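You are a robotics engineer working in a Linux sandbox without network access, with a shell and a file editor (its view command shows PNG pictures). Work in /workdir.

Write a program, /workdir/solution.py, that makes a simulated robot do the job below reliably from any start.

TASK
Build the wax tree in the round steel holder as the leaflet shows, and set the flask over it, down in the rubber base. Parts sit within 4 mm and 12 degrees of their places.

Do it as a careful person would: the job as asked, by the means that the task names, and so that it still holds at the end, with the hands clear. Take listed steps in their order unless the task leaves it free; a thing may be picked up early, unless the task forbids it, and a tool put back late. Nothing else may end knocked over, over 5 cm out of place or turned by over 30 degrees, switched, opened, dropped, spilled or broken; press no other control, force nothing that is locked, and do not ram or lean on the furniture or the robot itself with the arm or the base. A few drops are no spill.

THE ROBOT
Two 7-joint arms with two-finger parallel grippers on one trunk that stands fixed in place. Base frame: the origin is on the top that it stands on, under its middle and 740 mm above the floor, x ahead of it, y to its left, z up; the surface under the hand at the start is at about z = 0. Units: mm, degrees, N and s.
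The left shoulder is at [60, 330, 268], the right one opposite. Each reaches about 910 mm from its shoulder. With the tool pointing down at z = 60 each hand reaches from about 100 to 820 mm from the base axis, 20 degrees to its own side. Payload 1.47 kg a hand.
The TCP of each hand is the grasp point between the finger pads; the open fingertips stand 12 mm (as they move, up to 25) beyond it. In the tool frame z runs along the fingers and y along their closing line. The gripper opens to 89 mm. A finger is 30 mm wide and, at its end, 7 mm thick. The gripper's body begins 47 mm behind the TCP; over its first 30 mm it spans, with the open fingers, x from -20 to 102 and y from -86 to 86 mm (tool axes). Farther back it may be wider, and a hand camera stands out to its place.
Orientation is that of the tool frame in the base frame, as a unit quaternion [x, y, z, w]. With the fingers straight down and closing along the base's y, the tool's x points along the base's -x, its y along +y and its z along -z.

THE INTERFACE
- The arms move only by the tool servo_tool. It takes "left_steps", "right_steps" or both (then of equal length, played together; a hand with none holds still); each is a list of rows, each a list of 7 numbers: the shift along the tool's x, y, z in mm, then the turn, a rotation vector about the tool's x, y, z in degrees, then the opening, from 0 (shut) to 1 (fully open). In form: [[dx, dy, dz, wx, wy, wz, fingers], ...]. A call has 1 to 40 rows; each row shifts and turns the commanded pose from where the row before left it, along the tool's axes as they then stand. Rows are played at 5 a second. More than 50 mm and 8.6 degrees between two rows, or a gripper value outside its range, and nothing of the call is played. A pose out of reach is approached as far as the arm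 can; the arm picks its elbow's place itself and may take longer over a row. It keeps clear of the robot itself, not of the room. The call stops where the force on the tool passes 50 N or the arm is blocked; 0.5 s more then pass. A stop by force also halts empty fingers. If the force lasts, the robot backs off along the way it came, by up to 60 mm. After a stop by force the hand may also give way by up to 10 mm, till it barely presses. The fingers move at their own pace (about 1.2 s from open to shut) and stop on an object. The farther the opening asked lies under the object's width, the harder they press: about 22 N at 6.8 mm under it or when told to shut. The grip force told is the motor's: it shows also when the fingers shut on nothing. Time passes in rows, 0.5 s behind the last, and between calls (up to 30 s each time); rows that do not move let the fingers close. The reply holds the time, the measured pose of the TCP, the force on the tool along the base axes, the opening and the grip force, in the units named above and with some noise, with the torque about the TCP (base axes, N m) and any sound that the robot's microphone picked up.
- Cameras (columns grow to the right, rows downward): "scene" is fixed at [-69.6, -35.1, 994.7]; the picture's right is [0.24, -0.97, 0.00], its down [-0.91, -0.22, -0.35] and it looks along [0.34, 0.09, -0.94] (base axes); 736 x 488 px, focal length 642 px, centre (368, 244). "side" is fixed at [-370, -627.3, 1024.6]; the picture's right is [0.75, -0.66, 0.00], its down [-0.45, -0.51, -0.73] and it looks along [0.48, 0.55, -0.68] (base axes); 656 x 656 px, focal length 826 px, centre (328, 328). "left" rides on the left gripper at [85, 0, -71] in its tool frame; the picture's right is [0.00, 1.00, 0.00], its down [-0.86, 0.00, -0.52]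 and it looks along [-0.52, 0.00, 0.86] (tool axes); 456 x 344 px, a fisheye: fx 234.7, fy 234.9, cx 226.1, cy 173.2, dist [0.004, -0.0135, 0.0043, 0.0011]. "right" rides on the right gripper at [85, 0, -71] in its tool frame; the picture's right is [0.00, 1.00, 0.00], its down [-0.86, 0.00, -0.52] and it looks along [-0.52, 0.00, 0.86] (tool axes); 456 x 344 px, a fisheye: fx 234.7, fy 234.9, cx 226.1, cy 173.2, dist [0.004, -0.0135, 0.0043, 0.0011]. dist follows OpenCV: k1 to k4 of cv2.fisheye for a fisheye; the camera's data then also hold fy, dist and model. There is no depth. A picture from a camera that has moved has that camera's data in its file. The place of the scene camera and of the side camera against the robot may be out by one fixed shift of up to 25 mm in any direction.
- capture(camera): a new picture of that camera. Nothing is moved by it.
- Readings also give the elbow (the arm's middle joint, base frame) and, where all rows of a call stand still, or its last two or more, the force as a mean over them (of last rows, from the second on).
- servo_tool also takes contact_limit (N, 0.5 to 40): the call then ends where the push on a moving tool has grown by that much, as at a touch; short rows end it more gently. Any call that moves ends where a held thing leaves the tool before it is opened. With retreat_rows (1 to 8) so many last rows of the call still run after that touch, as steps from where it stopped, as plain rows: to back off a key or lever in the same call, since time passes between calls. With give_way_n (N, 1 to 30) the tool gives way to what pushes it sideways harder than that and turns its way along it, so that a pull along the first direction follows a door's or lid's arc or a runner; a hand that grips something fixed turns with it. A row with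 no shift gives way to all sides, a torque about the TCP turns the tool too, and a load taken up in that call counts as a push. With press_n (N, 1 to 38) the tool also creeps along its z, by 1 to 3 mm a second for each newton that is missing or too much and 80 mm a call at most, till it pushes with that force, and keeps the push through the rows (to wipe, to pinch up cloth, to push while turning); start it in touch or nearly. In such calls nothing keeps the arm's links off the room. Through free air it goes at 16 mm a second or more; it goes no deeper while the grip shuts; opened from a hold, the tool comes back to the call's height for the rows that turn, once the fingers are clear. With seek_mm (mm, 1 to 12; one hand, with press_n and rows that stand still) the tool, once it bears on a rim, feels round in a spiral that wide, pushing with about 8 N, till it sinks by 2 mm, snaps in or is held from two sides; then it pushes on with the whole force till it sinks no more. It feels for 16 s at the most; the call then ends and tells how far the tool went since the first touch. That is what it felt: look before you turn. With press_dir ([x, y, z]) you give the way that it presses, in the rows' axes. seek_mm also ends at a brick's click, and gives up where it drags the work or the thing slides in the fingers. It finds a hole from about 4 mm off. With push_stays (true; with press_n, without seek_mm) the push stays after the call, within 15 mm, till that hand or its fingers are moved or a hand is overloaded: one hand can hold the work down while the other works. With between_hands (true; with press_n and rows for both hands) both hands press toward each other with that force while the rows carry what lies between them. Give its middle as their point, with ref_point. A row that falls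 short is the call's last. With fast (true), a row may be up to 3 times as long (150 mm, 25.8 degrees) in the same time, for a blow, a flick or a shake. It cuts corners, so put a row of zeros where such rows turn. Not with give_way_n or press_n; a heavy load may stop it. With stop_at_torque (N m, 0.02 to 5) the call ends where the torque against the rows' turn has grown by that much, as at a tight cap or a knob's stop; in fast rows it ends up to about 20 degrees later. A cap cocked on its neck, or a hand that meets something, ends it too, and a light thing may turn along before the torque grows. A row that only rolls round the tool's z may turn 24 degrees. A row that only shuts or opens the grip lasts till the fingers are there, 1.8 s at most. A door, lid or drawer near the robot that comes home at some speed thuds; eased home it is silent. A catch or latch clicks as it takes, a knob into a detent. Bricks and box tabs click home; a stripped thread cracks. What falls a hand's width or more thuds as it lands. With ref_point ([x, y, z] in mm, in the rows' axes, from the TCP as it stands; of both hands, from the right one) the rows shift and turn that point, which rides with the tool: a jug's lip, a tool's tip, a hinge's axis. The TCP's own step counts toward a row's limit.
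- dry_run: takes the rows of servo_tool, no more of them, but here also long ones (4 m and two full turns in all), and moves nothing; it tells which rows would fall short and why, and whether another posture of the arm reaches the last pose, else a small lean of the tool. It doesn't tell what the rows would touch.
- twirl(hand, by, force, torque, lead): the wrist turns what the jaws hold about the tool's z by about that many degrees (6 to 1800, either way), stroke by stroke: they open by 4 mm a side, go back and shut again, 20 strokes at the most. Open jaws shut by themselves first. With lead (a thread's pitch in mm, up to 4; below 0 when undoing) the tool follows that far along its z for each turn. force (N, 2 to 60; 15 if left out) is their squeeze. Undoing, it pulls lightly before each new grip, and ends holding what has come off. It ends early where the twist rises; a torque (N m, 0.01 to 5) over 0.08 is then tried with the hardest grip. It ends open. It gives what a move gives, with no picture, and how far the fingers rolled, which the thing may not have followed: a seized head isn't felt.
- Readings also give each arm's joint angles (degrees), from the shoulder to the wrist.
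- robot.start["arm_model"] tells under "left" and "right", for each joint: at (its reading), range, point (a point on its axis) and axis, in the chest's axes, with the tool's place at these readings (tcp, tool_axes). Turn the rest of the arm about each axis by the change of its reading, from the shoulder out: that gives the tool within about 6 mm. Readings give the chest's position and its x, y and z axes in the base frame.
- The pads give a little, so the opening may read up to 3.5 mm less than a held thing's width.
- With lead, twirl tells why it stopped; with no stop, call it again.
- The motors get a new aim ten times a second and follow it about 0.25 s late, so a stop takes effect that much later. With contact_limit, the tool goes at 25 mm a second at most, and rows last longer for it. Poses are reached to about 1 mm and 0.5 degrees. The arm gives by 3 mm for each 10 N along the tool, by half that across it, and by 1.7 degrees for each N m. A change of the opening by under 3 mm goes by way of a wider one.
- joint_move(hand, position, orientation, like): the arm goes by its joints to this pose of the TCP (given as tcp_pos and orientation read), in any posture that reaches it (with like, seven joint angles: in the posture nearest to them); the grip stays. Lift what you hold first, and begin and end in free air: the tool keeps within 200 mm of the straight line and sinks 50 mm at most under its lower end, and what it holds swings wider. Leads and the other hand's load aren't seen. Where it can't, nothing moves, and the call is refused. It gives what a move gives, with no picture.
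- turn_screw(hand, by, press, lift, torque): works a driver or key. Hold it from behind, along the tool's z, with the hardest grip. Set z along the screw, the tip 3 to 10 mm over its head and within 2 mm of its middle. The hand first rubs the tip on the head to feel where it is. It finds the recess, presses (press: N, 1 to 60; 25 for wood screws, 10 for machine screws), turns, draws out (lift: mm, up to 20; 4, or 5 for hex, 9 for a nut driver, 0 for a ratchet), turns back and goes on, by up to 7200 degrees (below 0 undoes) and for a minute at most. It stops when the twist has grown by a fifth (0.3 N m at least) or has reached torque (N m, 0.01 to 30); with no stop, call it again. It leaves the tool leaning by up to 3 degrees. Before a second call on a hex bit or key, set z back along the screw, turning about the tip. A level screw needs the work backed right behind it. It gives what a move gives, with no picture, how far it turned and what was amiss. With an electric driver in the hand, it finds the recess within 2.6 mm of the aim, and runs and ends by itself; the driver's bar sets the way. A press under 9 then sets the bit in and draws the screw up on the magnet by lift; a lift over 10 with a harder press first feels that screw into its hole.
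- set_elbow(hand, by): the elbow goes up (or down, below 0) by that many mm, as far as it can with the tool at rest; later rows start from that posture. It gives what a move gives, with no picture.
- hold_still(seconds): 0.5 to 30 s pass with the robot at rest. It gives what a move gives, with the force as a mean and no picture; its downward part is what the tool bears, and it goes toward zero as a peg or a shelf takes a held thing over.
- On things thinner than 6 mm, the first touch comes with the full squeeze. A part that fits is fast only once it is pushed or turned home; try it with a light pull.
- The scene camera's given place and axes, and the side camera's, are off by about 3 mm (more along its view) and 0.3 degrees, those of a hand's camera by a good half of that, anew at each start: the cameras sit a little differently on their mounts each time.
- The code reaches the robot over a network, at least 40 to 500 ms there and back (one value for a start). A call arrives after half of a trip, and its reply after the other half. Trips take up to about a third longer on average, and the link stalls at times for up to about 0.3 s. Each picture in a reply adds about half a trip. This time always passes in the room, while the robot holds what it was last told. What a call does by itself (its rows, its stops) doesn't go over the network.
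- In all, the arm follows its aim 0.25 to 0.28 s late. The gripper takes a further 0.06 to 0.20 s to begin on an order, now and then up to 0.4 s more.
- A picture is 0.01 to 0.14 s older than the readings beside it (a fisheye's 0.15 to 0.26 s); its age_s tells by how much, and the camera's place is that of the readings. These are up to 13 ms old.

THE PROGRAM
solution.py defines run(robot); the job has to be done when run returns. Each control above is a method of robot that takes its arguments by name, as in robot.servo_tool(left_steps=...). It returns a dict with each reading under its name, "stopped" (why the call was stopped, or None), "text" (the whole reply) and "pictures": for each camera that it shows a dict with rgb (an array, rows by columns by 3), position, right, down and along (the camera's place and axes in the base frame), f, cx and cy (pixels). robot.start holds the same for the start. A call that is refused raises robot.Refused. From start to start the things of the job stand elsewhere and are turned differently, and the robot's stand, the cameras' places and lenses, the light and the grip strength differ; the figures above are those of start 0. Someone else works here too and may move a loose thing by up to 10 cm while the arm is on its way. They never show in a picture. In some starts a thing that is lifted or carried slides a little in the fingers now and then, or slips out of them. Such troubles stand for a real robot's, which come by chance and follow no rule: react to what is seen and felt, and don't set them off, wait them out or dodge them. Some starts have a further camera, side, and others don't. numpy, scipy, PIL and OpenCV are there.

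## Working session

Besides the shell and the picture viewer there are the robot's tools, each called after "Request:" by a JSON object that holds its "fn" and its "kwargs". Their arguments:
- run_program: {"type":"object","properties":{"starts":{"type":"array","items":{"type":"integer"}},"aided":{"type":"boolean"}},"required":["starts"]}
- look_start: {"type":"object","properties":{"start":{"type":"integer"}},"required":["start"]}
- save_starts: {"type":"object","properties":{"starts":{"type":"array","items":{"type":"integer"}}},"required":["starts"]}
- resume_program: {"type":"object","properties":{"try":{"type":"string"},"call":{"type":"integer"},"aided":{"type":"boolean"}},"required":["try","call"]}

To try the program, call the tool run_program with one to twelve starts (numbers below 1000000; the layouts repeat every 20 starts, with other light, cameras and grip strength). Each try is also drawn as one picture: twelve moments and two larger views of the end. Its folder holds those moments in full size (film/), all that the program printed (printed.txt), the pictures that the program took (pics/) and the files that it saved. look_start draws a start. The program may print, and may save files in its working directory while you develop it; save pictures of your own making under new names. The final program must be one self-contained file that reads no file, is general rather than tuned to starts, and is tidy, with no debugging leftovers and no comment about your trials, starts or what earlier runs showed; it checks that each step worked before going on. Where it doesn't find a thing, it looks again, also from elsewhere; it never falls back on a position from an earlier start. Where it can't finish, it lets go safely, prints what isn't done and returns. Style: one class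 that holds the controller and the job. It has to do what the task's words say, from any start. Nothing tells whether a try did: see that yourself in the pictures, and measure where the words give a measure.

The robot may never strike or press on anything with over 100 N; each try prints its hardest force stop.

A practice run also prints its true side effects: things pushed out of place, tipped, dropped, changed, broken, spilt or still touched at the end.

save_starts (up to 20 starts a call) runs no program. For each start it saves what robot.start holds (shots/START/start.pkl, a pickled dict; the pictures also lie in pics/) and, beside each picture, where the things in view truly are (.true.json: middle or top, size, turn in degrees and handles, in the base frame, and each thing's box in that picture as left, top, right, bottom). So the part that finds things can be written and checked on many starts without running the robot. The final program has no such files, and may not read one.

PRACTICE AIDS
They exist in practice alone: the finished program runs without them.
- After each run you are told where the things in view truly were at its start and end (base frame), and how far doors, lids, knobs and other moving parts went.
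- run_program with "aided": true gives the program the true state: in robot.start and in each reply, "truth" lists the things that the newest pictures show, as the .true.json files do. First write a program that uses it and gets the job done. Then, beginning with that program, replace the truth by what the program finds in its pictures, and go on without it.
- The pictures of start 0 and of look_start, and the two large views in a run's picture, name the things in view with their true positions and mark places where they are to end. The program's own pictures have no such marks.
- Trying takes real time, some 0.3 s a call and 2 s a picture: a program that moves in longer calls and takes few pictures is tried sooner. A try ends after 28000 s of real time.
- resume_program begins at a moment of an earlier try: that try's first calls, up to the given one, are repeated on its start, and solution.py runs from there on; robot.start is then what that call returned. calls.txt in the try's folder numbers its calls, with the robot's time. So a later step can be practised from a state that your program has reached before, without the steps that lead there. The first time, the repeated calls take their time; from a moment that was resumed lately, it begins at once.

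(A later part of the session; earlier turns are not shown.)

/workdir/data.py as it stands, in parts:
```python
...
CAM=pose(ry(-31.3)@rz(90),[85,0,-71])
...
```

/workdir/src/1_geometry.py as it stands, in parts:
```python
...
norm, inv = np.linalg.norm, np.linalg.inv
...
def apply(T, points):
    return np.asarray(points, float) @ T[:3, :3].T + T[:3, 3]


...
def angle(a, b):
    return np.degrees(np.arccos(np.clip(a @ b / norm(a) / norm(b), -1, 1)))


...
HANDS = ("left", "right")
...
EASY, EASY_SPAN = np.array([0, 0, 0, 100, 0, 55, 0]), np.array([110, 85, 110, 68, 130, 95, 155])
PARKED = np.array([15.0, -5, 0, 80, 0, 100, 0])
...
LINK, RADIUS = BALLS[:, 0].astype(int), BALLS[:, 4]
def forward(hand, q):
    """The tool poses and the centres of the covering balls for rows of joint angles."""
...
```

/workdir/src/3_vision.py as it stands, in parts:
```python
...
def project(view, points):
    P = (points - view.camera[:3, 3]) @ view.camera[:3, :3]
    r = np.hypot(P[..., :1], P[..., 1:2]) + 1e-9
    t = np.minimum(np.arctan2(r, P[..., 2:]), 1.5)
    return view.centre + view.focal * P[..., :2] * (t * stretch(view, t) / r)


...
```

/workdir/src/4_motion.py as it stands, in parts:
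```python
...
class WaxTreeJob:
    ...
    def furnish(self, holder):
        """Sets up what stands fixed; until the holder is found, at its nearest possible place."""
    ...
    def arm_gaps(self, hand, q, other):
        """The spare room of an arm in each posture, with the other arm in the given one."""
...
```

```bash
cd /workdir && cat > t9.py <<'EOF'
exec(open('/workdir/data.py').read())
exec(''.join(open(f).read() for f in sorted(glob.glob('/workdir/src/[45]_*.py'))))
j=WaxTreeJob.__new__(WaxTreeJob);j.things=[];j.furnish(np.array([237.,-70,0]));j.readings={h+'_joint angles':PARKED for h in HANDS}
rng=np.random.default_rng(int(sys.argv[1]))
T0=forward('right',PARKED)[0][0];print(T0,T0@CAM)
v=SimpleNamespace(focal=np.array([234.7,234.9]),dist=(.004,-.0135,.0043,.0011),centre=np.array([226,173.]),colour=np.zeros((344,456,3)))
def score(x,show=False):
    qB,qA=x[:7],x[7:];(TB,),(CB,)=forward('right',qB);(TA,),(CA,)=forward('left',qA)
    v.camera=TB@CAM;P=apply(TA,[0,0,35]);e=v.camera[:3,3];d=norm(P-e);u=project(v,P);w=(e-P)/d;wa=TA[:3,:3].T@w
    h=np.maximum
    c=dict(d=h(0,d-150)*.6,u=h(0,abs(u[0]-226)-120)+h(0,65-u[1])+h(0,u[1]-150),side=(1-abs(wa[1]))*150+h(0,-wa[2]-.1)*200,
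      el=h(0,.5-w[2])*200+h(0,v.camera[2,2]+.5)*200,gap=3*h(0,15-j.arm_gaps('left',qA[None],qB)[0])+3*h(0,15-j.arm_gaps('right',qB[None],qA)[0]),
      own=h(0,(CB[5:,1]+RADIUS[5:]).max()+120)*1.,high=h(0,390-(CB[9:,2]-RADIUS[9:]).min())*.7+h(0,300-P[2])*.5,
      easy=.05*(h(0,abs(qB-EASY)-EASY_SPAN*.6)**2).sum()+.05*(h(0,abs(qA-EASY)-EASY_SPAN*.6)**2).sum(),up=h(0,angle(TA[:3,2],-Z)-30)*1.,
      out=h(0,-(CB[5:,1]-RADIUS[5:]).min()-470)*2+h(0,(CB[:,0]+RADIUS).max()-580)*2+h(0,(CA[5:,1]+RADIUS[5:]).max()-470)*2,
      near=.1*abs(qA-[40,0,10,120,0,60,50]).sum()+.1*abs(qB-[30,0,0,110,0,70,50]).sum())
    if show: print(qB.round(),qA.round(),'d',round(d),u.round(),wa.round(2),w.round(2),P.round(),TB[:3,3].round(),{k:round(float(a),1) for k,a in c.items()})
    return sum(c.values())
for trial in range(4):
    m=np.r_[[20,0,0,95,0,70,0],[40,20,10,100,0,70,50]]+rng.normal(0,20,14)*np.tile([1,1,1,1,1,1,3],2);C=np.eye(14)*20**2
    for it in range(70):
        Xs=rng.multivariate_normal(m,C,70);s=np.array([score(x) for x in Xs]);E=Xs[np.argsort(s)[:16]];C=.75*C+.25*((E-m).T@(E-m)/16)*1.15;m=E.mean(0)
    print(round(score(m,True),1),flush=True)
EOF
export OMP_NUM_THREADS=1; (python t9.py 0 > v/a.txt 2>&1 & python t9.py 1 > v/b.txt 2>&1; wait); cat v/a.txt; tail -8 v/b.txt
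```

```text
[[   0.96    0.26    0.08  479.94]
 [   0.26   -0.97    0.02 -217.48]
 [   0.09    0.     -1.    488.73]
 [   0.      0.      0.      1.  ]] [[   0.26   -0.87   -0.43  555.76]
 [  -0.97   -0.23   -0.11 -197.16]
 [  -0.      0.44   -0.9   566.87]
 [   0.      0.      0.      1.  ]]
[ -0. -14.   4. 103.  28.  96.  -7.] [ 30.  -3.   8. 100.  24.  57.  51.] d 147 [119.  93.] [ 0.01  1.   -0.03] [ 0.33 -0.74  0.59] [471. -90. 403.] [ 429. -185.  427.] {'d': 0.0, 'u': 0.0, 'side': 0.1, 'el': 0.0, 'gap': 0.0, 'own': 0.0, 'high': 0.0, 'easy': 0.0, 'up': 4.8, 'out': 0.0, 'near': 23.0}
27.9
[ -5. -19.   5.  99.  36.  95.  -9.] [36.  4.  3. 73. 14. 76. 53.] d 142 [125.  89.] [ 0.02  1.   -0.06] [ 0.19 -0.81  0.55] [479. -84. 501.] [ 428. -175.  505.] {'d': 0.0, 'u': 0.0, 'side': 0.3, 'el': 0.0, 'gap': 0.0, 'own': 0.0, 'high': 0.0, 'easy': 0.0, 'up': 0.7, 'out': 0.0, 'near': 28.6}
29.6
[  6.  -5.   1.  86.   3. 113. -46.] [ 48.  -8.  13. 117. -38.  28. -20.] d 147 [118.  98.] [ 0.02 -1.    0.  ] [ 0.67 -0.12  0.73] [ 392. -186.  383.] [ 424. -271.  433.] {'d': 0.0, 'u': 0.0, 'side': 0.0, 'el': 0.0, 'gap': 0.0, 'own': 0.0, 'high': 0.0, 'easy': 0.0, 'up': 20.6, 'out': 0.0, 'near': 35.7}
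56.4
[ -3. -16.   6. 105.  37.  91. -20.] [31.  0.  5. 85. 17. 71. 53.] d 135 [125.  86.] [ 0.04  1.   -0.07] [ 0.31 -0.78  0.54] [479. -65. 448.] [ 440. -158.  446.] {'d': 0.0, 'u': 0.0, 'side': 0.5, 'el': 0.0, 'gap': 0.0, 'own': 0.0, 'high': 0.0, 'easy': 0.0, 'up': 0.0, 'out': 0.0, 'near': 26.7}
27.2
[  0. -17.   1. 105.  34. 102. -11.] [38. -4.  1. 95. 24. 66. 53.] d 141 [134.  80.] [ 0.06  1.   -0.04] [ 0.37 -0.76  0.54] [437. -87. 418.] [ 395. -180.  438.] {'d': 0.0, 'u': 0.0, 'side': 0.4, 'el': 0.0, 'gap': 0.0, 'own': 0.0, 'high': 0.0, 'easy': 0.0, 'up': 1.6, 'out': 0.0, 'near': 25.1}
27.2
[  1. -41.   3. 105.  29. 127. -87.] [ 40. -14.  66.  98. -52.  90.  11.] d 142 [118.  90.] [ 0.05 -0.98  0.17] [ 0.59 -0.05  0.81] [ 106. -140.  496.] [ 191. -199.  513.] {'d': 0.0, 'u': 0.0, 'side': 2.4, 'el': 0.0, 'gap': 0.0, 'own': 0.0, 'high': 24.1, 'easy': 10.6, 'up': 34.1, 'out': 0.0, 'near': 51.4}
122.6
[  1. -15.   1.  86.  32. 112.  22.] [25.  4. 11. 77. 30. 76. 50.] d 147 [131.  85.] [-0.1   0.99  0.03] [ 0.17 -0.79  0.59] [ 448. -107.  497.] [ 382. -180.  537.] {'d': 0.0, 'u': 0.0, 'side': 0.8, 'el': 0.0, 'gap': 0.0, 'own': 0.0, 'high': 0.0, 'easy': 0.0, 'up': 8.6, 'out': 0.0, 'near': 28.1}
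37.4
[  1. -10.   1.  98.  33. 100. -20.] [37. -5.  4. 95. 10. 62. 67.] d 142 [125.  83.] [ 0.02  1.   -0.05] [ 0.42 -0.73  0.54] [465. -74. 431.] [ 436. -175.  442.] {'d': 0.0, 'u': 0.0, 'side': 0.2, 'el': 0.0, 'gap': 0.0, 'own': 0.0, 'high': 0.0, 'easy': 0.0, 'up': 0.0, 'out': 0.0, 'near': 25.4}
25.6
```

```bash
cd /workdir && ls runs/007_start0/pics | wc -l; wc -l runs/007_start0/calls.txt; grep -c capture runs/007_start0/calls.txt; grep -h "stop\|short\|sound" runs/00[5-7]_start0/printed.txt | cut -c1-260 | head -20; cat exlib.py; sed -n 1,200p base.py | grep -n "dry" 
```

```text
32
208 runs/007_start0/calls.txt
26
 r 29.4 [ 329.9 -196.7   45.5] e [0.6 0.  2.2] [-0.1  0.1  0. ] F [0.5, -0.2, -0.2] w 6.1 20.9 q [ 47 -10 -23 163  -8  27 101] el [  70 -345  564] ["stopped in row 7 (right hand): the force on the tool changed by as much as was asked; the commanded pose now li
 r 53.8 [ 251.3 -228.7   29.2] e [ 0.4 -0.5  1.3] [-0.2 -0.2  0. ] F [0.3, 0.3, 0.0] w 2.8 18.8 q [ 33  -5 -41 168  52  50  21] el [  89 -349  562] ["stopped in row 7 (right hand): the force on the tool changed by as much as was asked; the commanded pose now l
    [('short wax tr', [339.0, -70.0, 37.0], -148.0, 1)]
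    [('short wax tr', [338.0, -70.0, 26.0], -148.0, 0)]
    [('short wax tr', [338.0, -69.0, 26.0], -148.0, 0), ('wax runner', [462.0, -31.0, 9.0], 81.0, 0), ('long wax tru', [255.0, -149.0, 23.0], -2.0, 0), ('wax runner', [339.0, -67.0, 53.0], 130.0, 2)]
    [('short wax tr', [338.0, -69.0, 26.0], -149.0, 0), ('wax runner', [341.0, -68.0, 41.0], 126.0, 0)]
    [('rubber sprue', [338.0, -70.0, 14.0], -162.0, 0), ('short wax tr', [338.0, -69.0, 26.0], -149.0, 0), ('wax runner', [340.0, -67.0, 41.0], 126.0, 0)]
    [('rubber sprue', [338.0, -70.0, 14.0], -162.0, 0), ('short wax tr', [338.0, -69.0, 26.0], -149.0, 0), ('wax runner', [340.0, -67.0, 41.0], 126.0, 0)]
    [('rubber sprue', [338.0, -70.0, 14.0], -162.0, 0), ('short wax tr', [338.0, -69.0, 26.0], -149.0, 0), ('wax runner', [340.0, -67.0, 41.0], 126.0, 0)]
def tip(w): return np.interp(w,[0,8,22,44.6,66.6,89],[24.8,25.4,25.3,23.6,19.7,12.2])
class X(B):
    h='right'
    def fine(b,p,R=None,**kw):
        h=b.h;p=np.array(p,float);b.move(h,p,R,step=12,**kw)
        e=p-b.pose(h)[0]
        if np.linalg.norm(e)>.7 and not b.last['stopped']: b.move(h,b.cmd[h][0]+e)
    def tr(b,name,near=None):
        T=[t for t in b.truth(name,(b.h,)) if near is None or np.linalg.norm(np.array(t['centre'][:2])-near[:2])<60]
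        print('   ',[(t['name'][:12],t['centre'],t['yaw'],t['tilt']) for t in T]);return T
    def pick(b,c,R,w,depth,gap=6,u=0,up=70,lift=True):
        h=b.h;p=np.array(c,float)-R@[u,0,tip(w)-depth]
        go(b,h,p+[0,0,up],R);b.move(h,g=(w+2*gap)/89,still=3);b.cap(h)
        b.fine(p+[0,0,depth+6]);b.move(h,b.cmd[h][0]-[0,0,depth+6],step=4,contact_limit=5)
        b.move(h,g=0,still=2);p=b.pose(h)[0]
        if lift: b.move(h,b.cmd[h][0]+[0,0,up],step=20)
        return p
    def steps(b,n,dz,lim):
        for k in range(n):
            b.move(b.h,b.cmd[b.h][0]+[0,0,dz],still=2)
            if abs(b.last[b.h+'_wrist_force'][2])>lim: break
    def let(b,w,gap=4,up=60):
        b.move(b.h,g=(w+2*gap)/89,still=2);b.move(b.h,b.cmd[b.h][0]+[0,0,up],step=20)
H=np.array([337.5,-69.7,0])
```

```bash
cd /workdir; ls; wc -l src/*; cat src/1_geometry.py src/2_shapes.py
```

```text
base.py
cam.py
crops.py
data.py
dev_head.py
ex.py
exlib.py
fit0.py
g1.py
g2.py
g3.py
g4.py
kin0.py
ov.py
pics
q1.pkl
q2.pkl
q3.pkl
runs
shots
solution.py
src
start0
t1.py
t2.py
t3.py
t4.py
t5.py
t6.py
t7.py
t8.py
t9.py
t_cov.py
t_kin.py
tr.py
v
views.py
  184 src/1_geometry.py
  133 src/2_shapes.py
  268 src/3_vision.py
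  212 src/4_motion.py
  163 src/5_stock.py
  960 total
"""Builds the wax tree in the steel holder and sets the flask over it.

Lengths are in mm, angles in degrees, poses are 4 x 4 matrices in the base frame.
"""
import itertools
import time
from types import SimpleNamespace

import cv2
import numpy as np
from scipy.ndimage import gaussian_filter1d
from scipy.sparse.csgraph import dijkstra
from scipy.spatial import cKDTree
from scipy.spatial.transform import Rotation

# ---------------------------------------------------------------- geometry

X, Y, Z = np.eye(3)
DOWN = np.diag([-1.0, 1, -1])
norm, inv = np.linalg.norm, np.linalg.inv


def axis_turn(i, j, degrees):
    a = np.radians(degrees)
    R = np.zeros(np.shape(a) + (3, 3))
    R[..., 3 - i - j, 3 - i - j] = 1
    R[..., i, i] = R[..., j, j] = np.cos(a)
    R[..., j, i], R[..., i, j] = np.sin(a), -np.sin(a)
    return R


def rx(degrees):
    return axis_turn(1, 2, degrees)


def ry(degrees):
    return axis_turn(2, 0, degrees)


def rz(degrees):
    return axis_turn(0, 1, degrees)


def turn(vector):
    return Rotation.from_rotvec(vector, degrees=True).as_matrix()


def turn_vector(R):
    return Rotation.from_matrix(R).as_rotvec(degrees=True)


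def pose(R=np.eye(3), p=(0, 0, 0)):
    T = np.zeros(np.shape(R)[:-2] + (4, 4))
    T[..., :3, :3], T[..., :3, 3], T[..., 3, 3] = R, p, 1
    return T


def shifted(T, by):
    return pose(T[:3, :3], T[:3, 3] + by)


def apply(T, points):
    return np.asarray(points, float) @ T[:3, :3].T + T[:3, 3]


def wrap(degrees, period=360):
    return (degrees + period / 2) % period - period / 2


def heading(vector):
    return np.degrees(np.arctan2(vector[1], vector[0]))


def angle(a, b):
    return np.degrees(np.arccos(np.clip(a @ b / norm(a) / norm(b), -1, 1)))


def tool_axes(yaw, tilt=0):
    """Fingers down, the camera looking towards yaw; a tilt swings the fingers that way."""
    return rz(yaw) @ ry(-tilt) @ DOWN


# ---------------------------------------------------------------- the arms

HANDS = ("left", "right")
OTHER = {"left": "right", "right": "left"}
MIRROR = {"left": np.diag([1.0, -1, 1]), "right": np.eye(3)}
SHOULDER, UPPER_ARM = np.array([60, -330, 268.0]), np.array([52.5, 0, 293])
FOREARM, WRIST = np.array([-77.5, 0, 342.5]), np.array([-76, 0, 246.8])
FLANGE = np.diag([-1.0, -1, 1])
LOW = np.array([-175, -116, -175, -3, -175, -95, -175])
HIGH = np.array([175, 118, 175, 181, 175, 178, 175])
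EASY, EASY_SPAN = np.array([0, 0, 0, 100, 0, 55, 0]), np.array([110, 85, 110, 68, 130, 95, 155])
PARKED = np.array([15.0, -5, 0, 80, 0, 100, 0])
# Balls that cover the right arm: link, centre in the link's frame, radius. Link 6 is the hand.
BALLS = np.array([
    (0, 0, 0, -235, 60), (0, 0, 0, -175, 52), (0, 0, 0, -115, 52), (0, 0, 0, -60, 52),
    (0, 0, 0, 0, 54), (1, 0, 95, 0, 48), (1, 0, 95, 55, 48), (1, 0, 80, 110, 48),
    (1, 0, 0, 130, 48), (1, 0, 0, 180, 48), (2, 26, 0, 240, 48), (2, 52, 0, 293, 48),
    (3, 0, -90, 0, 46), (3, -77, -90, 0, 46), (3, -77, -50, 77, 45), (3, -77, 0, 127, 45),
    (4, 0, 0, -165, 44), (4, 0, -30, -120, 40), (4, 0, -65, -70, 34), (4, 0, -75, 0, 36),
    (5, 0, 0, 0, 45), (5, -5, 45, 0, 42), (5, -76, 15, -15, 46), (5, -76, 0, 35, 44),
    (5, -76, 0, 80, 42), (6, -10, 0, -115, 52), (6, 0, 35, -65, 38), (6, 0, -35, -65, 38),
    (6, 0, 0, -5, 32), (6, 50, 0, -105, 18), (6, 88, 0, -76, 22)], float)
LINK, RADIUS = BALLS[:, 0].astype(int), BALLS[:, 4]


def forward(hand, q):
    """The tool poses and the centres of the covering balls for rows of joint angles."""
    q = np.atleast_2d(q)
    R, frames = np.eye(3), []
    for k, about in enumerate((rz, ry, rz, ry, rz, ry, rz)):
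        R = R @ about(q[:, k])
        frames.append(R)
    frames[6] = R @ FLANGE
    shoulder = np.tile(SHOULDER, (len(q), 1))
    elbow = shoulder + frames[2] @ UPPER_ARM
    wrist = elbow + frames[3] @ FOREARM
    tcp = wrist + frames[5] @ WRIST
    origins = np.array([shoulder, shoulder, shoulder, elbow, wrist, wrist, tcp])
    centres = np.einsum("bnij,bj->nbi", np.array(frames)[LINK], BALLS[:, 1:4])
    M = MIRROR[hand]
    return pose(M @ frames[6] @ M, tcp @ M), (centres + origins[LINK].swapaxes(0, 1)) @ M


def inverse(hand, T, spare=4):
    """All postures for a tool pose, in steps of the last joint, that keep off the joint limits."""
    M = MIRROR[hand]
    q7 = np.arange(-171.0, 172, 1.5)
    R6 = M @ T[:3, :3] @ M @ FLANGE @ rz(-q7)
    reach = M @ T[:3, 3] - R6 @ WRIST - SHOULDER
    a, b = norm(UPPER_ARM), norm(FOREARM)
    bend = ((reach ** 2).sum(1) - a * a - b * b) / (2 * a * b)
    ok = abs(bend) < 0.985
    q7, R6, reach = q7[ok], R6[ok], reach[ok]
    q4 = np.degrees(np.arccos(bend[ok])) + angle(UPPER_ARM, FOREARM)
    w4, w6 = ry(-q4) @ UPPER_ARM + FOREARM, np.einsum("nji,nj->ni", R6, reach)
    with np.errstate(invalid="ignore"):
        spread = np.arccos(w4[:, 2] / np.hypot(w6[:, 0], w6[:, 2]))
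    found = []
    for wrist_side, shoulder_side in itertools.product((1, -1), repeat=2):
        q6 = wrap(np.degrees(wrist_side * spread - np.arctan2(w6[:, 0], w6[:, 2])))
        q5 = wrap(heading(w4.T) - heading(np.einsum("nij,nj->in", ry(q6), w6)))
        R3 = R6 @ ry(-q6) @ rz(-q5) @ ry(-q4)
        q1 = heading(shoulder_side * R3[:, :2, 2].T)
        q2 = shoulder_side * np.degrees(np.arccos(np.clip(R3[:, 2, 2], -1, 1)))
        q3 = heading(shoulder_side * (R3[:, 2, :2] * [-1, 1]).T)
        found.append(np.stack([q1, q2, q3, q4, q5, q6, q7], 1))
    q = np.concatenate(found)
    return q[((q > LOW + spare) & (q < HIGH - spare)).all(1)]


def finger_reach(opening):
    """How far the fingertips stand beyond the TCP."""
    return np.interp(opening, [0, 8, 22, 44.6, 66.6, 89], [24.8, 25.4, 25.3, 23.6, 19.7, 12.2])


def hand_boxes(opening):
    """Boxes (lowest and highest corner, tool frame) that cover the hand; the first four are fingers."""
    h, t = opening / 2, finger_reach(opening)
    side = np.array([[(-15, h, t - 40), (15, h + 7, t)],
                     [(-8.5, h + 7, t - 40), (8.5, h + 13.5, t - 9.5)],
                     [(-14, h + 1, -50), (14, h + 20, t - 40)],
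                     [(-9, h + 13, -88), (9, 56 + 0.7 * h, t - 55)]])
    mirrored = np.sort(side * [1, -1, 1], axis=1)
    body = np.array([[(-24, -52, -85), (29, 52, -46)], [(-38, -52, -165), (38, 52, -85)],
                     [(-57, -19, -145), (-30, 19, -82)], [(29, -7, -130), (78, 7, -80)],
                     [(70, -13, -95), (107, 13, -58)]])
    return np.concatenate([side[:2], mirrored[:2], side[2:], mirrored[2:], body])


def corners(boxes):
    picks = np.array(list(itertools.product((0, 1), repeat=3)))
    return np.asarray(boxes, float)[..., picks, [0, 1, 2]]


def box_gaps(boxes, points):
    """For each box the distance to the nearest point, below 0 where one lies inside."""
    if not len(points):
        return np.full(len(boxes), 99.0)
    d = np.maximum(boxes[:, None, 0] - points, points - boxes[:, None, 1])
    return (norm(np.maximum(d, 0), axis=2) + np.minimum(d.max(2), 0)).min(1)


# ---------------------------------------------------------------- the things

def circle(r, z, x=0.0, n=24):
    a = np.linspace(0, 2 * np.pi, n, endpoint=False)
    return np.stack([x + r * np.cos(a), r * np.sin(a), np.full(n, z)], 1)


def lathe(profile, x=0.0, n=20):
    return np.concatenate([circle(r, z, x, n) for r, z in profile])


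def turned_skin(profile, step, x=0.0):
    """Points on the surface that a profile of (radius, height) sweeps out."""
    rings = []
    for a, b in zip(profile, profile[1:]):
        for r, z in np.linspace(a, b, int(norm(np.subtract(a, b)) / step) + 2):
            rings.append(circle(r, z, x, int(2 * np.pi * r / step) + 1))
    return np.concatenate(rings)


def box_skin(low, high, step):
    """Points on the top and the sides of a box."""
    axes = [np.linspace(a, b, int((b - a) / step) + 2) for a, b in zip(low, high)]
    P = np.stack(np.meshgrid(*axes), -1).reshape(-1, 3)
    return P[(P[:, :2] == low[:2]).any(1) | (P == high).any(1)]


def shape(colour, hulls, skin, middle, period=0, rims=()):
    """A model: convex pieces, surface points, the height of its middle, its turn symmetry."""
    ends = np.cumsum([0] + [len(piece) for piece in (*hulls, *rims)])
    pieces = [np.arange(a, b) for a, b in zip(ends, ends[1:])]
    points = np.concatenate([*hulls, *rims])
    return SimpleNamespace(
        colour=colour, points=points, hulls=pieces[:len(hulls)], rims=pieces[len(hulls):],
        skin=np.concatenate(skin), middle=middle * Z, period=period,
        size=norm(points - middle * Z, axis=1).max(), height=points[:, 2].max())


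def trunk_shape(length):
    pin = [(2.7, 0), (3.5, 0.8), (3.5, length - 0.8), (2.7, length)]
    body = [(5.95, 7.8), (5.95, length - 7.8)]
    skin = turned_skin(pin[:2] + body + pin[2:] + [(0, length)], 2.5)
    return shape("red", [lathe(pin), lathe(body)], [skin], length / 2)


def runner_shape():
    hub, socket = [(7.5, 0), (7.5, 18)], [(5.15, 0), (5.15, 10.6)]
    arm = lathe([(2.85, 5), (2.85, 26)], n=8)[:, ::-1] + 2.45 * Z
    hulls, skin = [lathe(hub)], [turned_skin(hub + [(4, 18)], 3)]
    for R in rz(72 * np.arange(5)):
        hulls += [lathe(socket, SOCKET_CIRCLE) @ R.T, arm @ R.T]
        skin += [turned_skin(socket + [(3, 10.6)], 3, SOCKET_CIRCLE) @ R.T,
                 box_skin((9, -2, 2.5), (23, 2, 5.3), 4) @ R.T]
    return shape("red", hulls, skin, 6, period=72)


def ring_shape(colour, centre, inner, outer, half_width):
    """A ring in the plane y = 0 on a stem; its measures are given from its top round to the stem."""
    at, cuts = [0, 15, 30, 45, 60, 90, 180], []
    for a in np.linspace(-180, 180, 25):
        r, w = np.interp(abs(a), at, outer), np.interp(abs(a), at, half_width)
        cut = [(0, s * y, z) for s in (1, -1)
               for y, z in ((w - 0.4, inner), (w, (inner + r) / 2), (w - 1.2, r))]
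        cuts.append(cut @ ry(a).T + centre * Z)
    stem = [(1.3, 0), (2, 0.7), (2, centre - inner - 0.5)]
    hulls = [np.concatenate(cuts[k:k + 2]) for k in range(24)] + [lathe(stem, n=10)]
    return shape(colour, hulls, cuts + [turned_skin(stem, 2.5)], centre, period=180)


def heart_shape():
    pin, collar = [(2.7, 0), (3.4, 0.7), (3.4, 8)], [(4.9, 7.8), (4.9, 9.3), (3.4, 15)]
    hulls = [lathe(pin), lathe(collar)]
    for side in (1, -1):
        lobe = np.vstack([circle(5.93, 0, 5.9 * side, 16)[:, [0, 2, 1]] + 30.1 * Z,
                          [(2.5, 0, 16), (-2.5, 0, 16)]])
        hulls.append(np.vstack([lobe + 2.9 * Y, lobe - 2.9 * Y]))
    skin = hulls[2:] + [turned_skin(pin + collar, 2.5), box_skin((-6, -2.9, 22), (6, 2.9, 33), 3)]
    return shape("purple", hulls, skin, 22, period=180)


def rack_shape(x, y):
    box = (-x, -y, 0), (x, y, 14.2)
    return shape("wood", [corners(box)], [box_skin(*box, 3.5)], 14, period=180)


def holder_shape():
    lug = (-11, -83.6, 0), (11, 83.6, 4.6)
    skin = [turned_skin([(63.8, 0), (63.8, 10.1), (58.5, 10.1), (57, 4), (0, 4)], 3),
            box_skin(*lug, 3.5)]
    skin += [turned_skin([(4.5, 7), (0, 7)], 3) + 74 * side * Y for side in (1, -1)]
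    return shape("steel", [lathe([(63.8, 0), (63.8, 10.1)], n=72), corners(lug)], skin, 7, 180)


def base_shape():
    profile = [(55.9, 0), (55.9, 19), (51, 19), (51, 5), (8, 5), (8, 16), (4, 16)]
    return shape("black", [lathe(profile[:2], n=72)], [turned_skin(profile, 4)], 10)


def flask_shape():
    wall = [(50, 0), (50, 130)]
    skin = [turned_skin(wall, 5), circle(48, 130, n=60)]
    return shape("grey", [lathe(wall, n=72)], skin, 65, rims=[circle(49, 130, n=72)])


SOCKET_CIRCLE = 29.0
SHAPES = {
    "holder": holder_shape(), "base": base_shape(), "flask": flask_shape(),
    "rack": rack_shape(39.2, 101), "block": rack_shape(24.5, 61),
    "short trunk": trunk_shape(27), "long trunk": trunk_shape(45),
    "runner": runner_shape(), "heart": heart_shape(),
    "signet": ring_shape("olive", 27, 9.55, [13.3, 13.9, 14.2, 13.5, 12.3, 11.6, 11.25],
                         [5.25, 5.1, 4.8, 4.1, 3.3, 2.5, 2.4]),
    "band": ring_shape("blue", 26.5, 9, [11.6] * 7, [4.4] * 7)}
COUNTS = {kind: 1 for kind in SHAPES} | {"signet": 5, "band": 5, "runner": 2}
ROUND = {"holder": (63.8, 10), "base": (55.9, 19), "flask": (49, 130)}
# The lean of each part's axis when it lies on its side.
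LYING = {"signet": 85, "band": 90, "heart": 95, "short trunk": 90, "long trunk": 90}
# How far a fit may shift and turn a thing that rests flat, and one that may be in any attitude.
FLAT, FREE = [4, 4, 0.01, 0.01, 0.01, 10], [3, 3, 3, 10, 10, 10]


def new_thing(kind, T, fixed=False):
    return SimpleNamespace(kind=kind, T=T, fixed=fixed, score=0, leans=False, grip=None, tries=0)


def middle_of(thing):
    return apply(thing.T, SHAPES[thing.kind].middle)


def skin_of(thing):
    return apply(thing.T, SHAPES[thing.kind].skin)
```

```bash
cd /workdir; cat src/3_vision.py
```

```text
# ---------------------------------------------------------------- pictures

# The colours of the things as ratios to the colour of the mat.
COLOURS = {"red": (1.05, 0.35, 0.37), "purple": (0.76, 0.45, 0.95), "blue": (0.41, 0.72, 1.08),
           "olive": (0.56, 0.49, 0.37), "black": (0.43, 0.35, 0.41), "wood": (1.4, 0.95, 0.78)}


def given_camera(picture):
    u, _, vt = np.linalg.svd(np.array([picture["right"], picture["down"], picture["along"]]).T)
    return pose(u @ vt, picture["position"])


def make_view(picture, hand, camera, screens):
    """A picture with its camera; screens are the poses and boxes of the hands that may hide things."""
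    rgb = np.asarray(picture["rgb"], np.float32)
    smooth = cv2.GaussianBlur(rgb, (0, 0), 2)[::4, ::4].reshape(-1, 3)
    smooth = smooth[smooth.min(1) > 25]
    green = smooth[:, 1] ** 2 / (smooth[:, 0] * smooth[:, 2])
    mat = np.median(smooth[green > np.percentile(green, 80)], axis=0)
    return SimpleNamespace(
        hand=hand, screens=screens, camera=camera, maps={}, open=None,
        focal=np.array([picture["f"], picture["fy"]]), dist=tuple(picture["dist"]),
        centre=np.array([picture["cx"], picture["cy"]]), colour=(rgb / mat).astype(np.float32))


def stretch(view, t):
    (k1, k2, k3, k4), s = view.dist, t * t
    return 1 + s * (k1 + s * (k2 + s * (k3 + s * k4)))


def project(view, points):
    P = (points - view.camera[:3, 3]) @ view.camera[:3, :3]
    r = np.hypot(P[..., :1], P[..., 1:2]) + 1e-9
    t = np.minimum(np.arctan2(r, P[..., 2:]), 1.5)
    return view.centre + view.focal * P[..., :2] * (t * stretch(view, t) / r)


def sight_lines(view, pixels):
    xy = (np.asarray(pixels, float) - view.centre) / view.focal
    t = d = norm(xy, axis=-1, keepdims=True) + 1e-9
    for _ in range(5):
        t = d / stretch(view, t)
    return np.concatenate([xy / d * np.sin(t), np.cos(t)], -1) @ view.camera[:3, :3].T


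def at_height(view, pixel, z):
    eye, line = view.camera[:3, 3], sight_lines(view, pixel)
    return eye + line * (z - eye[2]) / min(line[2], -0.05)


def sample(image, pixels, how=cv2.INTER_LINEAR):
    pixels = np.asarray(pixels, np.float32)
    return cv2.remap(image, pixels[..., 0], pixels[..., 1], how)


def in_sight(view, points, screens=()):
    """Which points lie inside the picture with no hand before them."""
    pixels = project(view, points)
    seen = ((pixels > 4) & (pixels < np.array(view.colour.shape[1::-1]) - 5)).all(1)
    seen &= norm(pixels - view.centre, axis=1) < 228
    for T, boxes in (*view.screens, *screens):
        eye = (view.camera[:3, 3] - T[:3, 3]) @ T[:3, :3]
        lines = T[:3, :3].T @ (points - view.camera[:3, 3]).T + 1e-9
        low, high = (boxes - eye).transpose(1, 2, 0)[..., None] / lines[:, None]
        enter, leave = np.minimum(low, high).max(0), np.maximum(low, high).min(0)
        seen &= ~((enter < leave) & (enter > 0) & (enter < 1)).any(0)
    return seen


def open_area(view):
    """The pixels that show the table rather than a hand."""
    if view.open is None:
        height, width = view.colour.shape[:2]
        pixels = np.stack(np.meshgrid(np.arange(2, width, 4), np.arange(2, height, 4)), -1)
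        lines = sight_lines(view, pixels.reshape(-1, 2))
        far = view.camera[:3, 3] + lines * view.camera[2, 3] / np.maximum(-lines[:, 2:], 0.2)
        seen = in_sight(view, far).reshape(pixels.shape[:2]).astype(np.uint8)
        view.open = cv2.resize(cv2.erode(seen, np.ones((3, 3))), (width, height)) > 0
    return view.open


def silhouette(model, pixels, margin):
    """The model's area in four times the picture's fineness, its corner, and the hulls' borders."""
    corner = np.floor(pixels.min(0)) - margin
    width, height = (np.ceil(pixels.max(0)) + margin + 1 - corner).astype(int)
    mask, borders = np.zeros((4 * height, 4 * width), np.uint8), []
    fine = np.round(((pixels - corner) * 4 + 1.5) * 16).astype(np.int32)
    for hull in model.hulls:
        borders.append(hull[cv2.convexHull(fine[hull], returnPoints=False)[:, 0]])
        cv2.fillConvexPoly(mask, fine[borders[-1]], 1, cv2.LINE_8, 4)
    return mask, corner, borders


def outline(view, model, T):
    """Model points on the visible outline, and the outward direction in the picture at each."""
    pixels = project(view, apply(T, model.points))
    mask, corner, borders = silhouette(model, pixels, 4)
    a = np.concatenate(borders + model.rims)
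    b = np.concatenate([np.append(k[1:], k[0]) for k in borders + model.rims])
    sides = pixels[b] - pixels[a]
    lengths = norm(sides, axis=1) + 1e-9
    way = np.concatenate([[0], np.cumsum(lengths)])
    stops = np.arange(0.75, way[-1], 1.5)
    k = np.searchsorted(way, stops) - 1
    share = ((stops - way[k]) / lengths[k])[:, None]
    normals = sides[k, ::-1] * [1, -1] / lengths[k, None]
    outer = np.ones(len(k), bool)
    for out in (0.6, 2):
        probe = (pixels[a[k]] + sides[k] * share + out * normals - corner) * 4 + 2
        outer &= mask[probe[:, 1].astype(int), probe[:, 0].astype(int)] == 0
    outer |= k >= sum(map(len, borders))
    points = (model.points[a[k]] * (1 - share) + model.points[b[k]] * share)[outer]
    seen = in_sight(view, apply(T, points))
    return points[seen], normals[outer][seen]


def edge_offsets(view, pixels, normals, reach, colour):
    """How far along each normal the picture shows the thing's edge, and how clearly."""
    s = np.arange(-reach - 2, reach + 2.1, 0.5)
    profiles = sample(view.colour, pixels[:, None] + s[:, None] * normals[:, None], cv2.INTER_CUBIC)
    slopes = 2 * gaussian_filter1d(profiles, 1.2, axis=1, order=1)
    if colour in COLOURS:
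        contrast = profiles[:, -4:].mean(1) - COLOURS[colour]
        slope = np.einsum("nsc,nc->ns", slopes, contrast) / (norm(contrast, axis=1)[:, None] + 0.15)
    else:
        slope = norm(slopes, axis=2)
    k = (slope * np.exp(-0.5 * (s / reach) ** 2))[:, 4:-4].argmax(1) + 4
    rows = np.arange(len(k))
    for _ in range(2):
        k += (slope[rows, k + 1] > slope[rows, k]).astype(int) - (slope[rows, k - 1] > slope[rows, k])
    before, peak, after = slope[rows, k - 1], slope[rows, k], slope[rows, k + 1]
    bend = np.minimum(before - 2 * peak + after, -1e-6)
    return s[k] + 0.5 * np.clip(0.5 * (before - after) / bend, -1, 1), np.clip(peak / 0.1, 0, 1) ** 2


def edge_equations(view, thing, reach):
    """Linear equations for a shift and turn of the thing and of the camera, from its edges."""
    model = SHAPES[thing.kind]
    points, normals = outline(view, model, thing.T)
    if len(points) < 12:
        return None
    P = apply(thing.T, points)
    pixels = project(view, P)
    offsets, weights = edge_offsets(view, pixels, normals, reach, model.colour)
    G = ((project(view, P + 0.1 * np.eye(3)[:, None]) - pixels) * normals).sum(2).T / 0.1
    by_thing = np.hstack([G, np.radians(np.cross(P - apply(thing.T, model.middle), G))])
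    G, P = G @ view.camera[:3, :3], apply(inv(view.camera), P)
    return by_thing, -np.hstack([G, np.radians(np.cross(P, G))]), offsets, weights


def fit(things, views, slacks, reaches=(3, 2, 1.5, 1.5), cameras=()):
    """Moves the things, each within its slack, so that their outlines meet the pictures' edges.

    The mounts of the named cameras are fitted too; their corrections are returned.
    """
    slack = np.concatenate([*slacks, *[[1.5] * 3 + [0.2] * 3] * len(cameras)])
    moved, mounts = np.zeros(len(slack)), {hand: np.eye(4) for hand in cameras}
    for reach in reaches:
        blocks = []
        for (k, thing), view in itertools.product(enumerate(things), views):
            equations = edge_equations(view, thing, reach)
            if equations:
                J = np.zeros((len(equations[2]), len(slack) // 6, 6))
                J[:, k] = equations[0]
                if view.hand in cameras:
                    J[:, len(things) + cameras.index(view.hand)] = equations[1]
                blocks.append((J.reshape(len(J), -1), *equations[2:]))
        if not blocks:
            break
        J, offsets, weights = map(np.concatenate, zip(*blocks))
        step = np.zeros(len(slack))
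        for _ in range(4):
            w = weights / (1 + ((offsets - J @ step) / (reach / 3)) ** 2) / (reach / 2) ** 2
            step = np.linalg.solve(J.T * w @ J + np.diag(slack ** -2.0),
                                   J.T @ (w * offsets) - moved / slack ** 2)
        moved += step
        steps = step.reshape(-1, 2, 3)
        for thing, (shift, spin) in zip(things, steps):
            middle = apply(thing.T, SHAPES[thing.kind].middle)
            thing.T = pose(turn(spin), middle + shift) @ shifted(thing.T, -middle)
        for hand, (shift, spin) in zip(cameras, steps[len(things):]):
            mounts[hand] = mounts[hand] @ pose(turn(spin), shift)
            for view in views:
                if view.hand == hand:
                    view.camera = view.camera @ pose(turn(spin), shift)
    return mounts


def agreement(views, thing):
    """The share of the thing's outline that lies on clear edges."""
    found = [e for e in (edge_equations(view, thing, 1.5) for view in views) if e]
    return np.mean([np.mean(e[3] * np.exp(-e[2] ** 2)) for e in found] or [0])


def colour_map(view, colour):
    """For each pixel how far it shows the colour, from 0 to 1."""
    if not view.maps:
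        red, green, blue = cv2.split(np.log(cv2.GaussianBlur(view.colour, (0, 0), 0.6) + 0.06))
        yellow = 0.585 * (red - green) - 0.81 * (blue - green)
        pink = 0.81 * (red - green) + 0.585 * (blue - green)
        olive, dark = (cv2.morphologyEx(cv2.GaussianBlur(m, (0, 0), 0.5), cv2.MORPH_TOPHAT,
                                        np.ones((19, 19))) for m in (np.maximum(yellow, -0.02), -blue))
        warm = ((yellow > 0.25) & (pink > 0.12) & (green > -1.5)).astype(np.uint8)
        warm = cv2.dilate(cv2.erode(warm, np.ones((3, 3))), np.ones((9, 9)))
        neutral = (0.2 - abs(yellow)) / 0.08
        tests = {
            "olive": [(olive - 0.025) / 0.07, (dark - 0.05) / 0.2, (0.3 - 0.24 * warm - pink) / 0.06,
                      (green + 2.1) / 0.4],
            "red": [(pink - 0.28) / 0.2, yellow / 0.15, (red + 1.8) / 0.3],
            "purple": [(pink - 0.28) / 0.2, -yellow / 0.1, (blue + 1.6) / 0.3],
            "blue": [(-yellow - 0.1) / 0.2, (0.3 - pink) / 0.2, (blue + 1.6) / 0.3],
            "wood": [(yellow - 0.15) / 0.1, (pink - 0.03) / 0.08, (0.45 - pink) / 0.1],
            "black": [(pink - 0.03) / 0.1, (-0.2 - green) / 0.2, (0.4 - pink) / 0.1],
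            "steel": [np.maximum(pink - 0.1, blue / 3 - 0.15) / 0.08, neutral, (green + 0.6) / 0.3],
            "grey": [pink / 0.06, neutral, (0.2 - green) / 0.3]}
        view.maps = {name: np.clip(np.min(test, axis=0), 0, 1).astype(np.float32)
                     for name, test in tests.items()}
    return view.maps[colour]


def find_circles(views, radius, z):
    """The likeliest centres of a level circle of edges."""
    grid = np.stack(np.meshgrid(np.arange(-20.0, 700, 2.5), np.arange(-480.0, 600, 2.5), [z]), -1)[:, :, 0]
    dy, dx = np.mgrid[-30:31, -30:31] * 2.5
    ring = np.exp(-0.5 * ((np.hypot(dx, dy) - radius) / 2.5) ** 2)
    ring, twice = ring / ring.sum(), 2 * np.arctan2(dy, dx)
    sums = np.zeros((3, *grid.shape[:2]))
    for view in views:
        pixels = project(view, grid)
        image = cv2.GaussianBlur(sample(np.log(view.colour + 0.1), pixels), (0, 0), 0.8)
        valid = sample(open_area(view).astype(np.float32), pixels) > 0.99
        valid &= norm(grid - view.camera[:3, 3], axis=2) < 2.5 * (view.camera[2, 3] - z)
        gy, gx = np.gradient(image, axis=(0, 1))
        xx, xy, yy = (np.einsum("ijc,ijc->ij", a, b) for a, b in ((gx, gx), (gx, gy), (gy, gy)))
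        sums += valid * np.array([xx - yy, 2 * xy, xx + yy + 0.003]) / (xx + yy + 0.003)
    votes = cv2.filter2D(sums[0], -1, ring * np.cos(twice)) + cv2.filter2D(sums[1], -1, ring * np.sin(twice))
    votes /= cv2.filter2D(sums[2], -1, ring) + 0.7
    peaks = (votes == cv2.dilate(votes, np.ones((15, 15)))) & (votes > 0.1)
    return grid[peaks][np.argsort(-votes[peaks])[:5]] * [1, 1, 0]


def likeness(view, kind, T, search=1):
    """How well a thing's area and its colour in the picture agree, and the pose where they do best."""
    model = SHAPES[kind]
    mask, corner, _ = silhouette(model, project(view, apply(T, model.points)), 4)
    area = cv2.resize(mask.astype(np.float32), None, fx=0.25, fy=0.25, interpolation=cv2.INTER_AREA)
    around = cv2.dilate((area > 0.2).astype(np.float32), np.ones((3, 3)), iterations=3)
    area = cv2.GaussianBlur(area, (0, 0), 0.8)
    size = np.array(area.shape[::-1]) + 2 * search
    window = cv2.warpAffine(colour_map(view, model.colour), np.c_[np.eye(2), search - corner], size)
    both = cv2.matchTemplate(window, area, cv2.TM_CCORR)
    score = 2 * both / (cv2.matchTemplate(window ** 2, around, cv2.TM_CCORR) + (area ** 2).sum())
    _, best, _, at = cv2.minMaxLoc(score)
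    middle = apply(T, model.middle)
    return best, shifted(T, at_height(view, project(view, middle) + at - search, middle[2]) - middle)


def covered(view, things, margin=0):
    """The pixels on which the things appear."""
    mask = np.zeros(view.colour.shape[:2], np.uint8)
    for thing in things:
        model = SHAPES[thing.kind]
        pixels = np.round(project(view, apply(thing.T, model.points))).astype(np.int32)
        for hull in model.hulls:
            cv2.fillConvexPoly(mask, cv2.convexHull(pixels[hull]), 1)
    return cv2.dilate(mask, np.ones((2 * margin + 1,) * 2)) > 0
```

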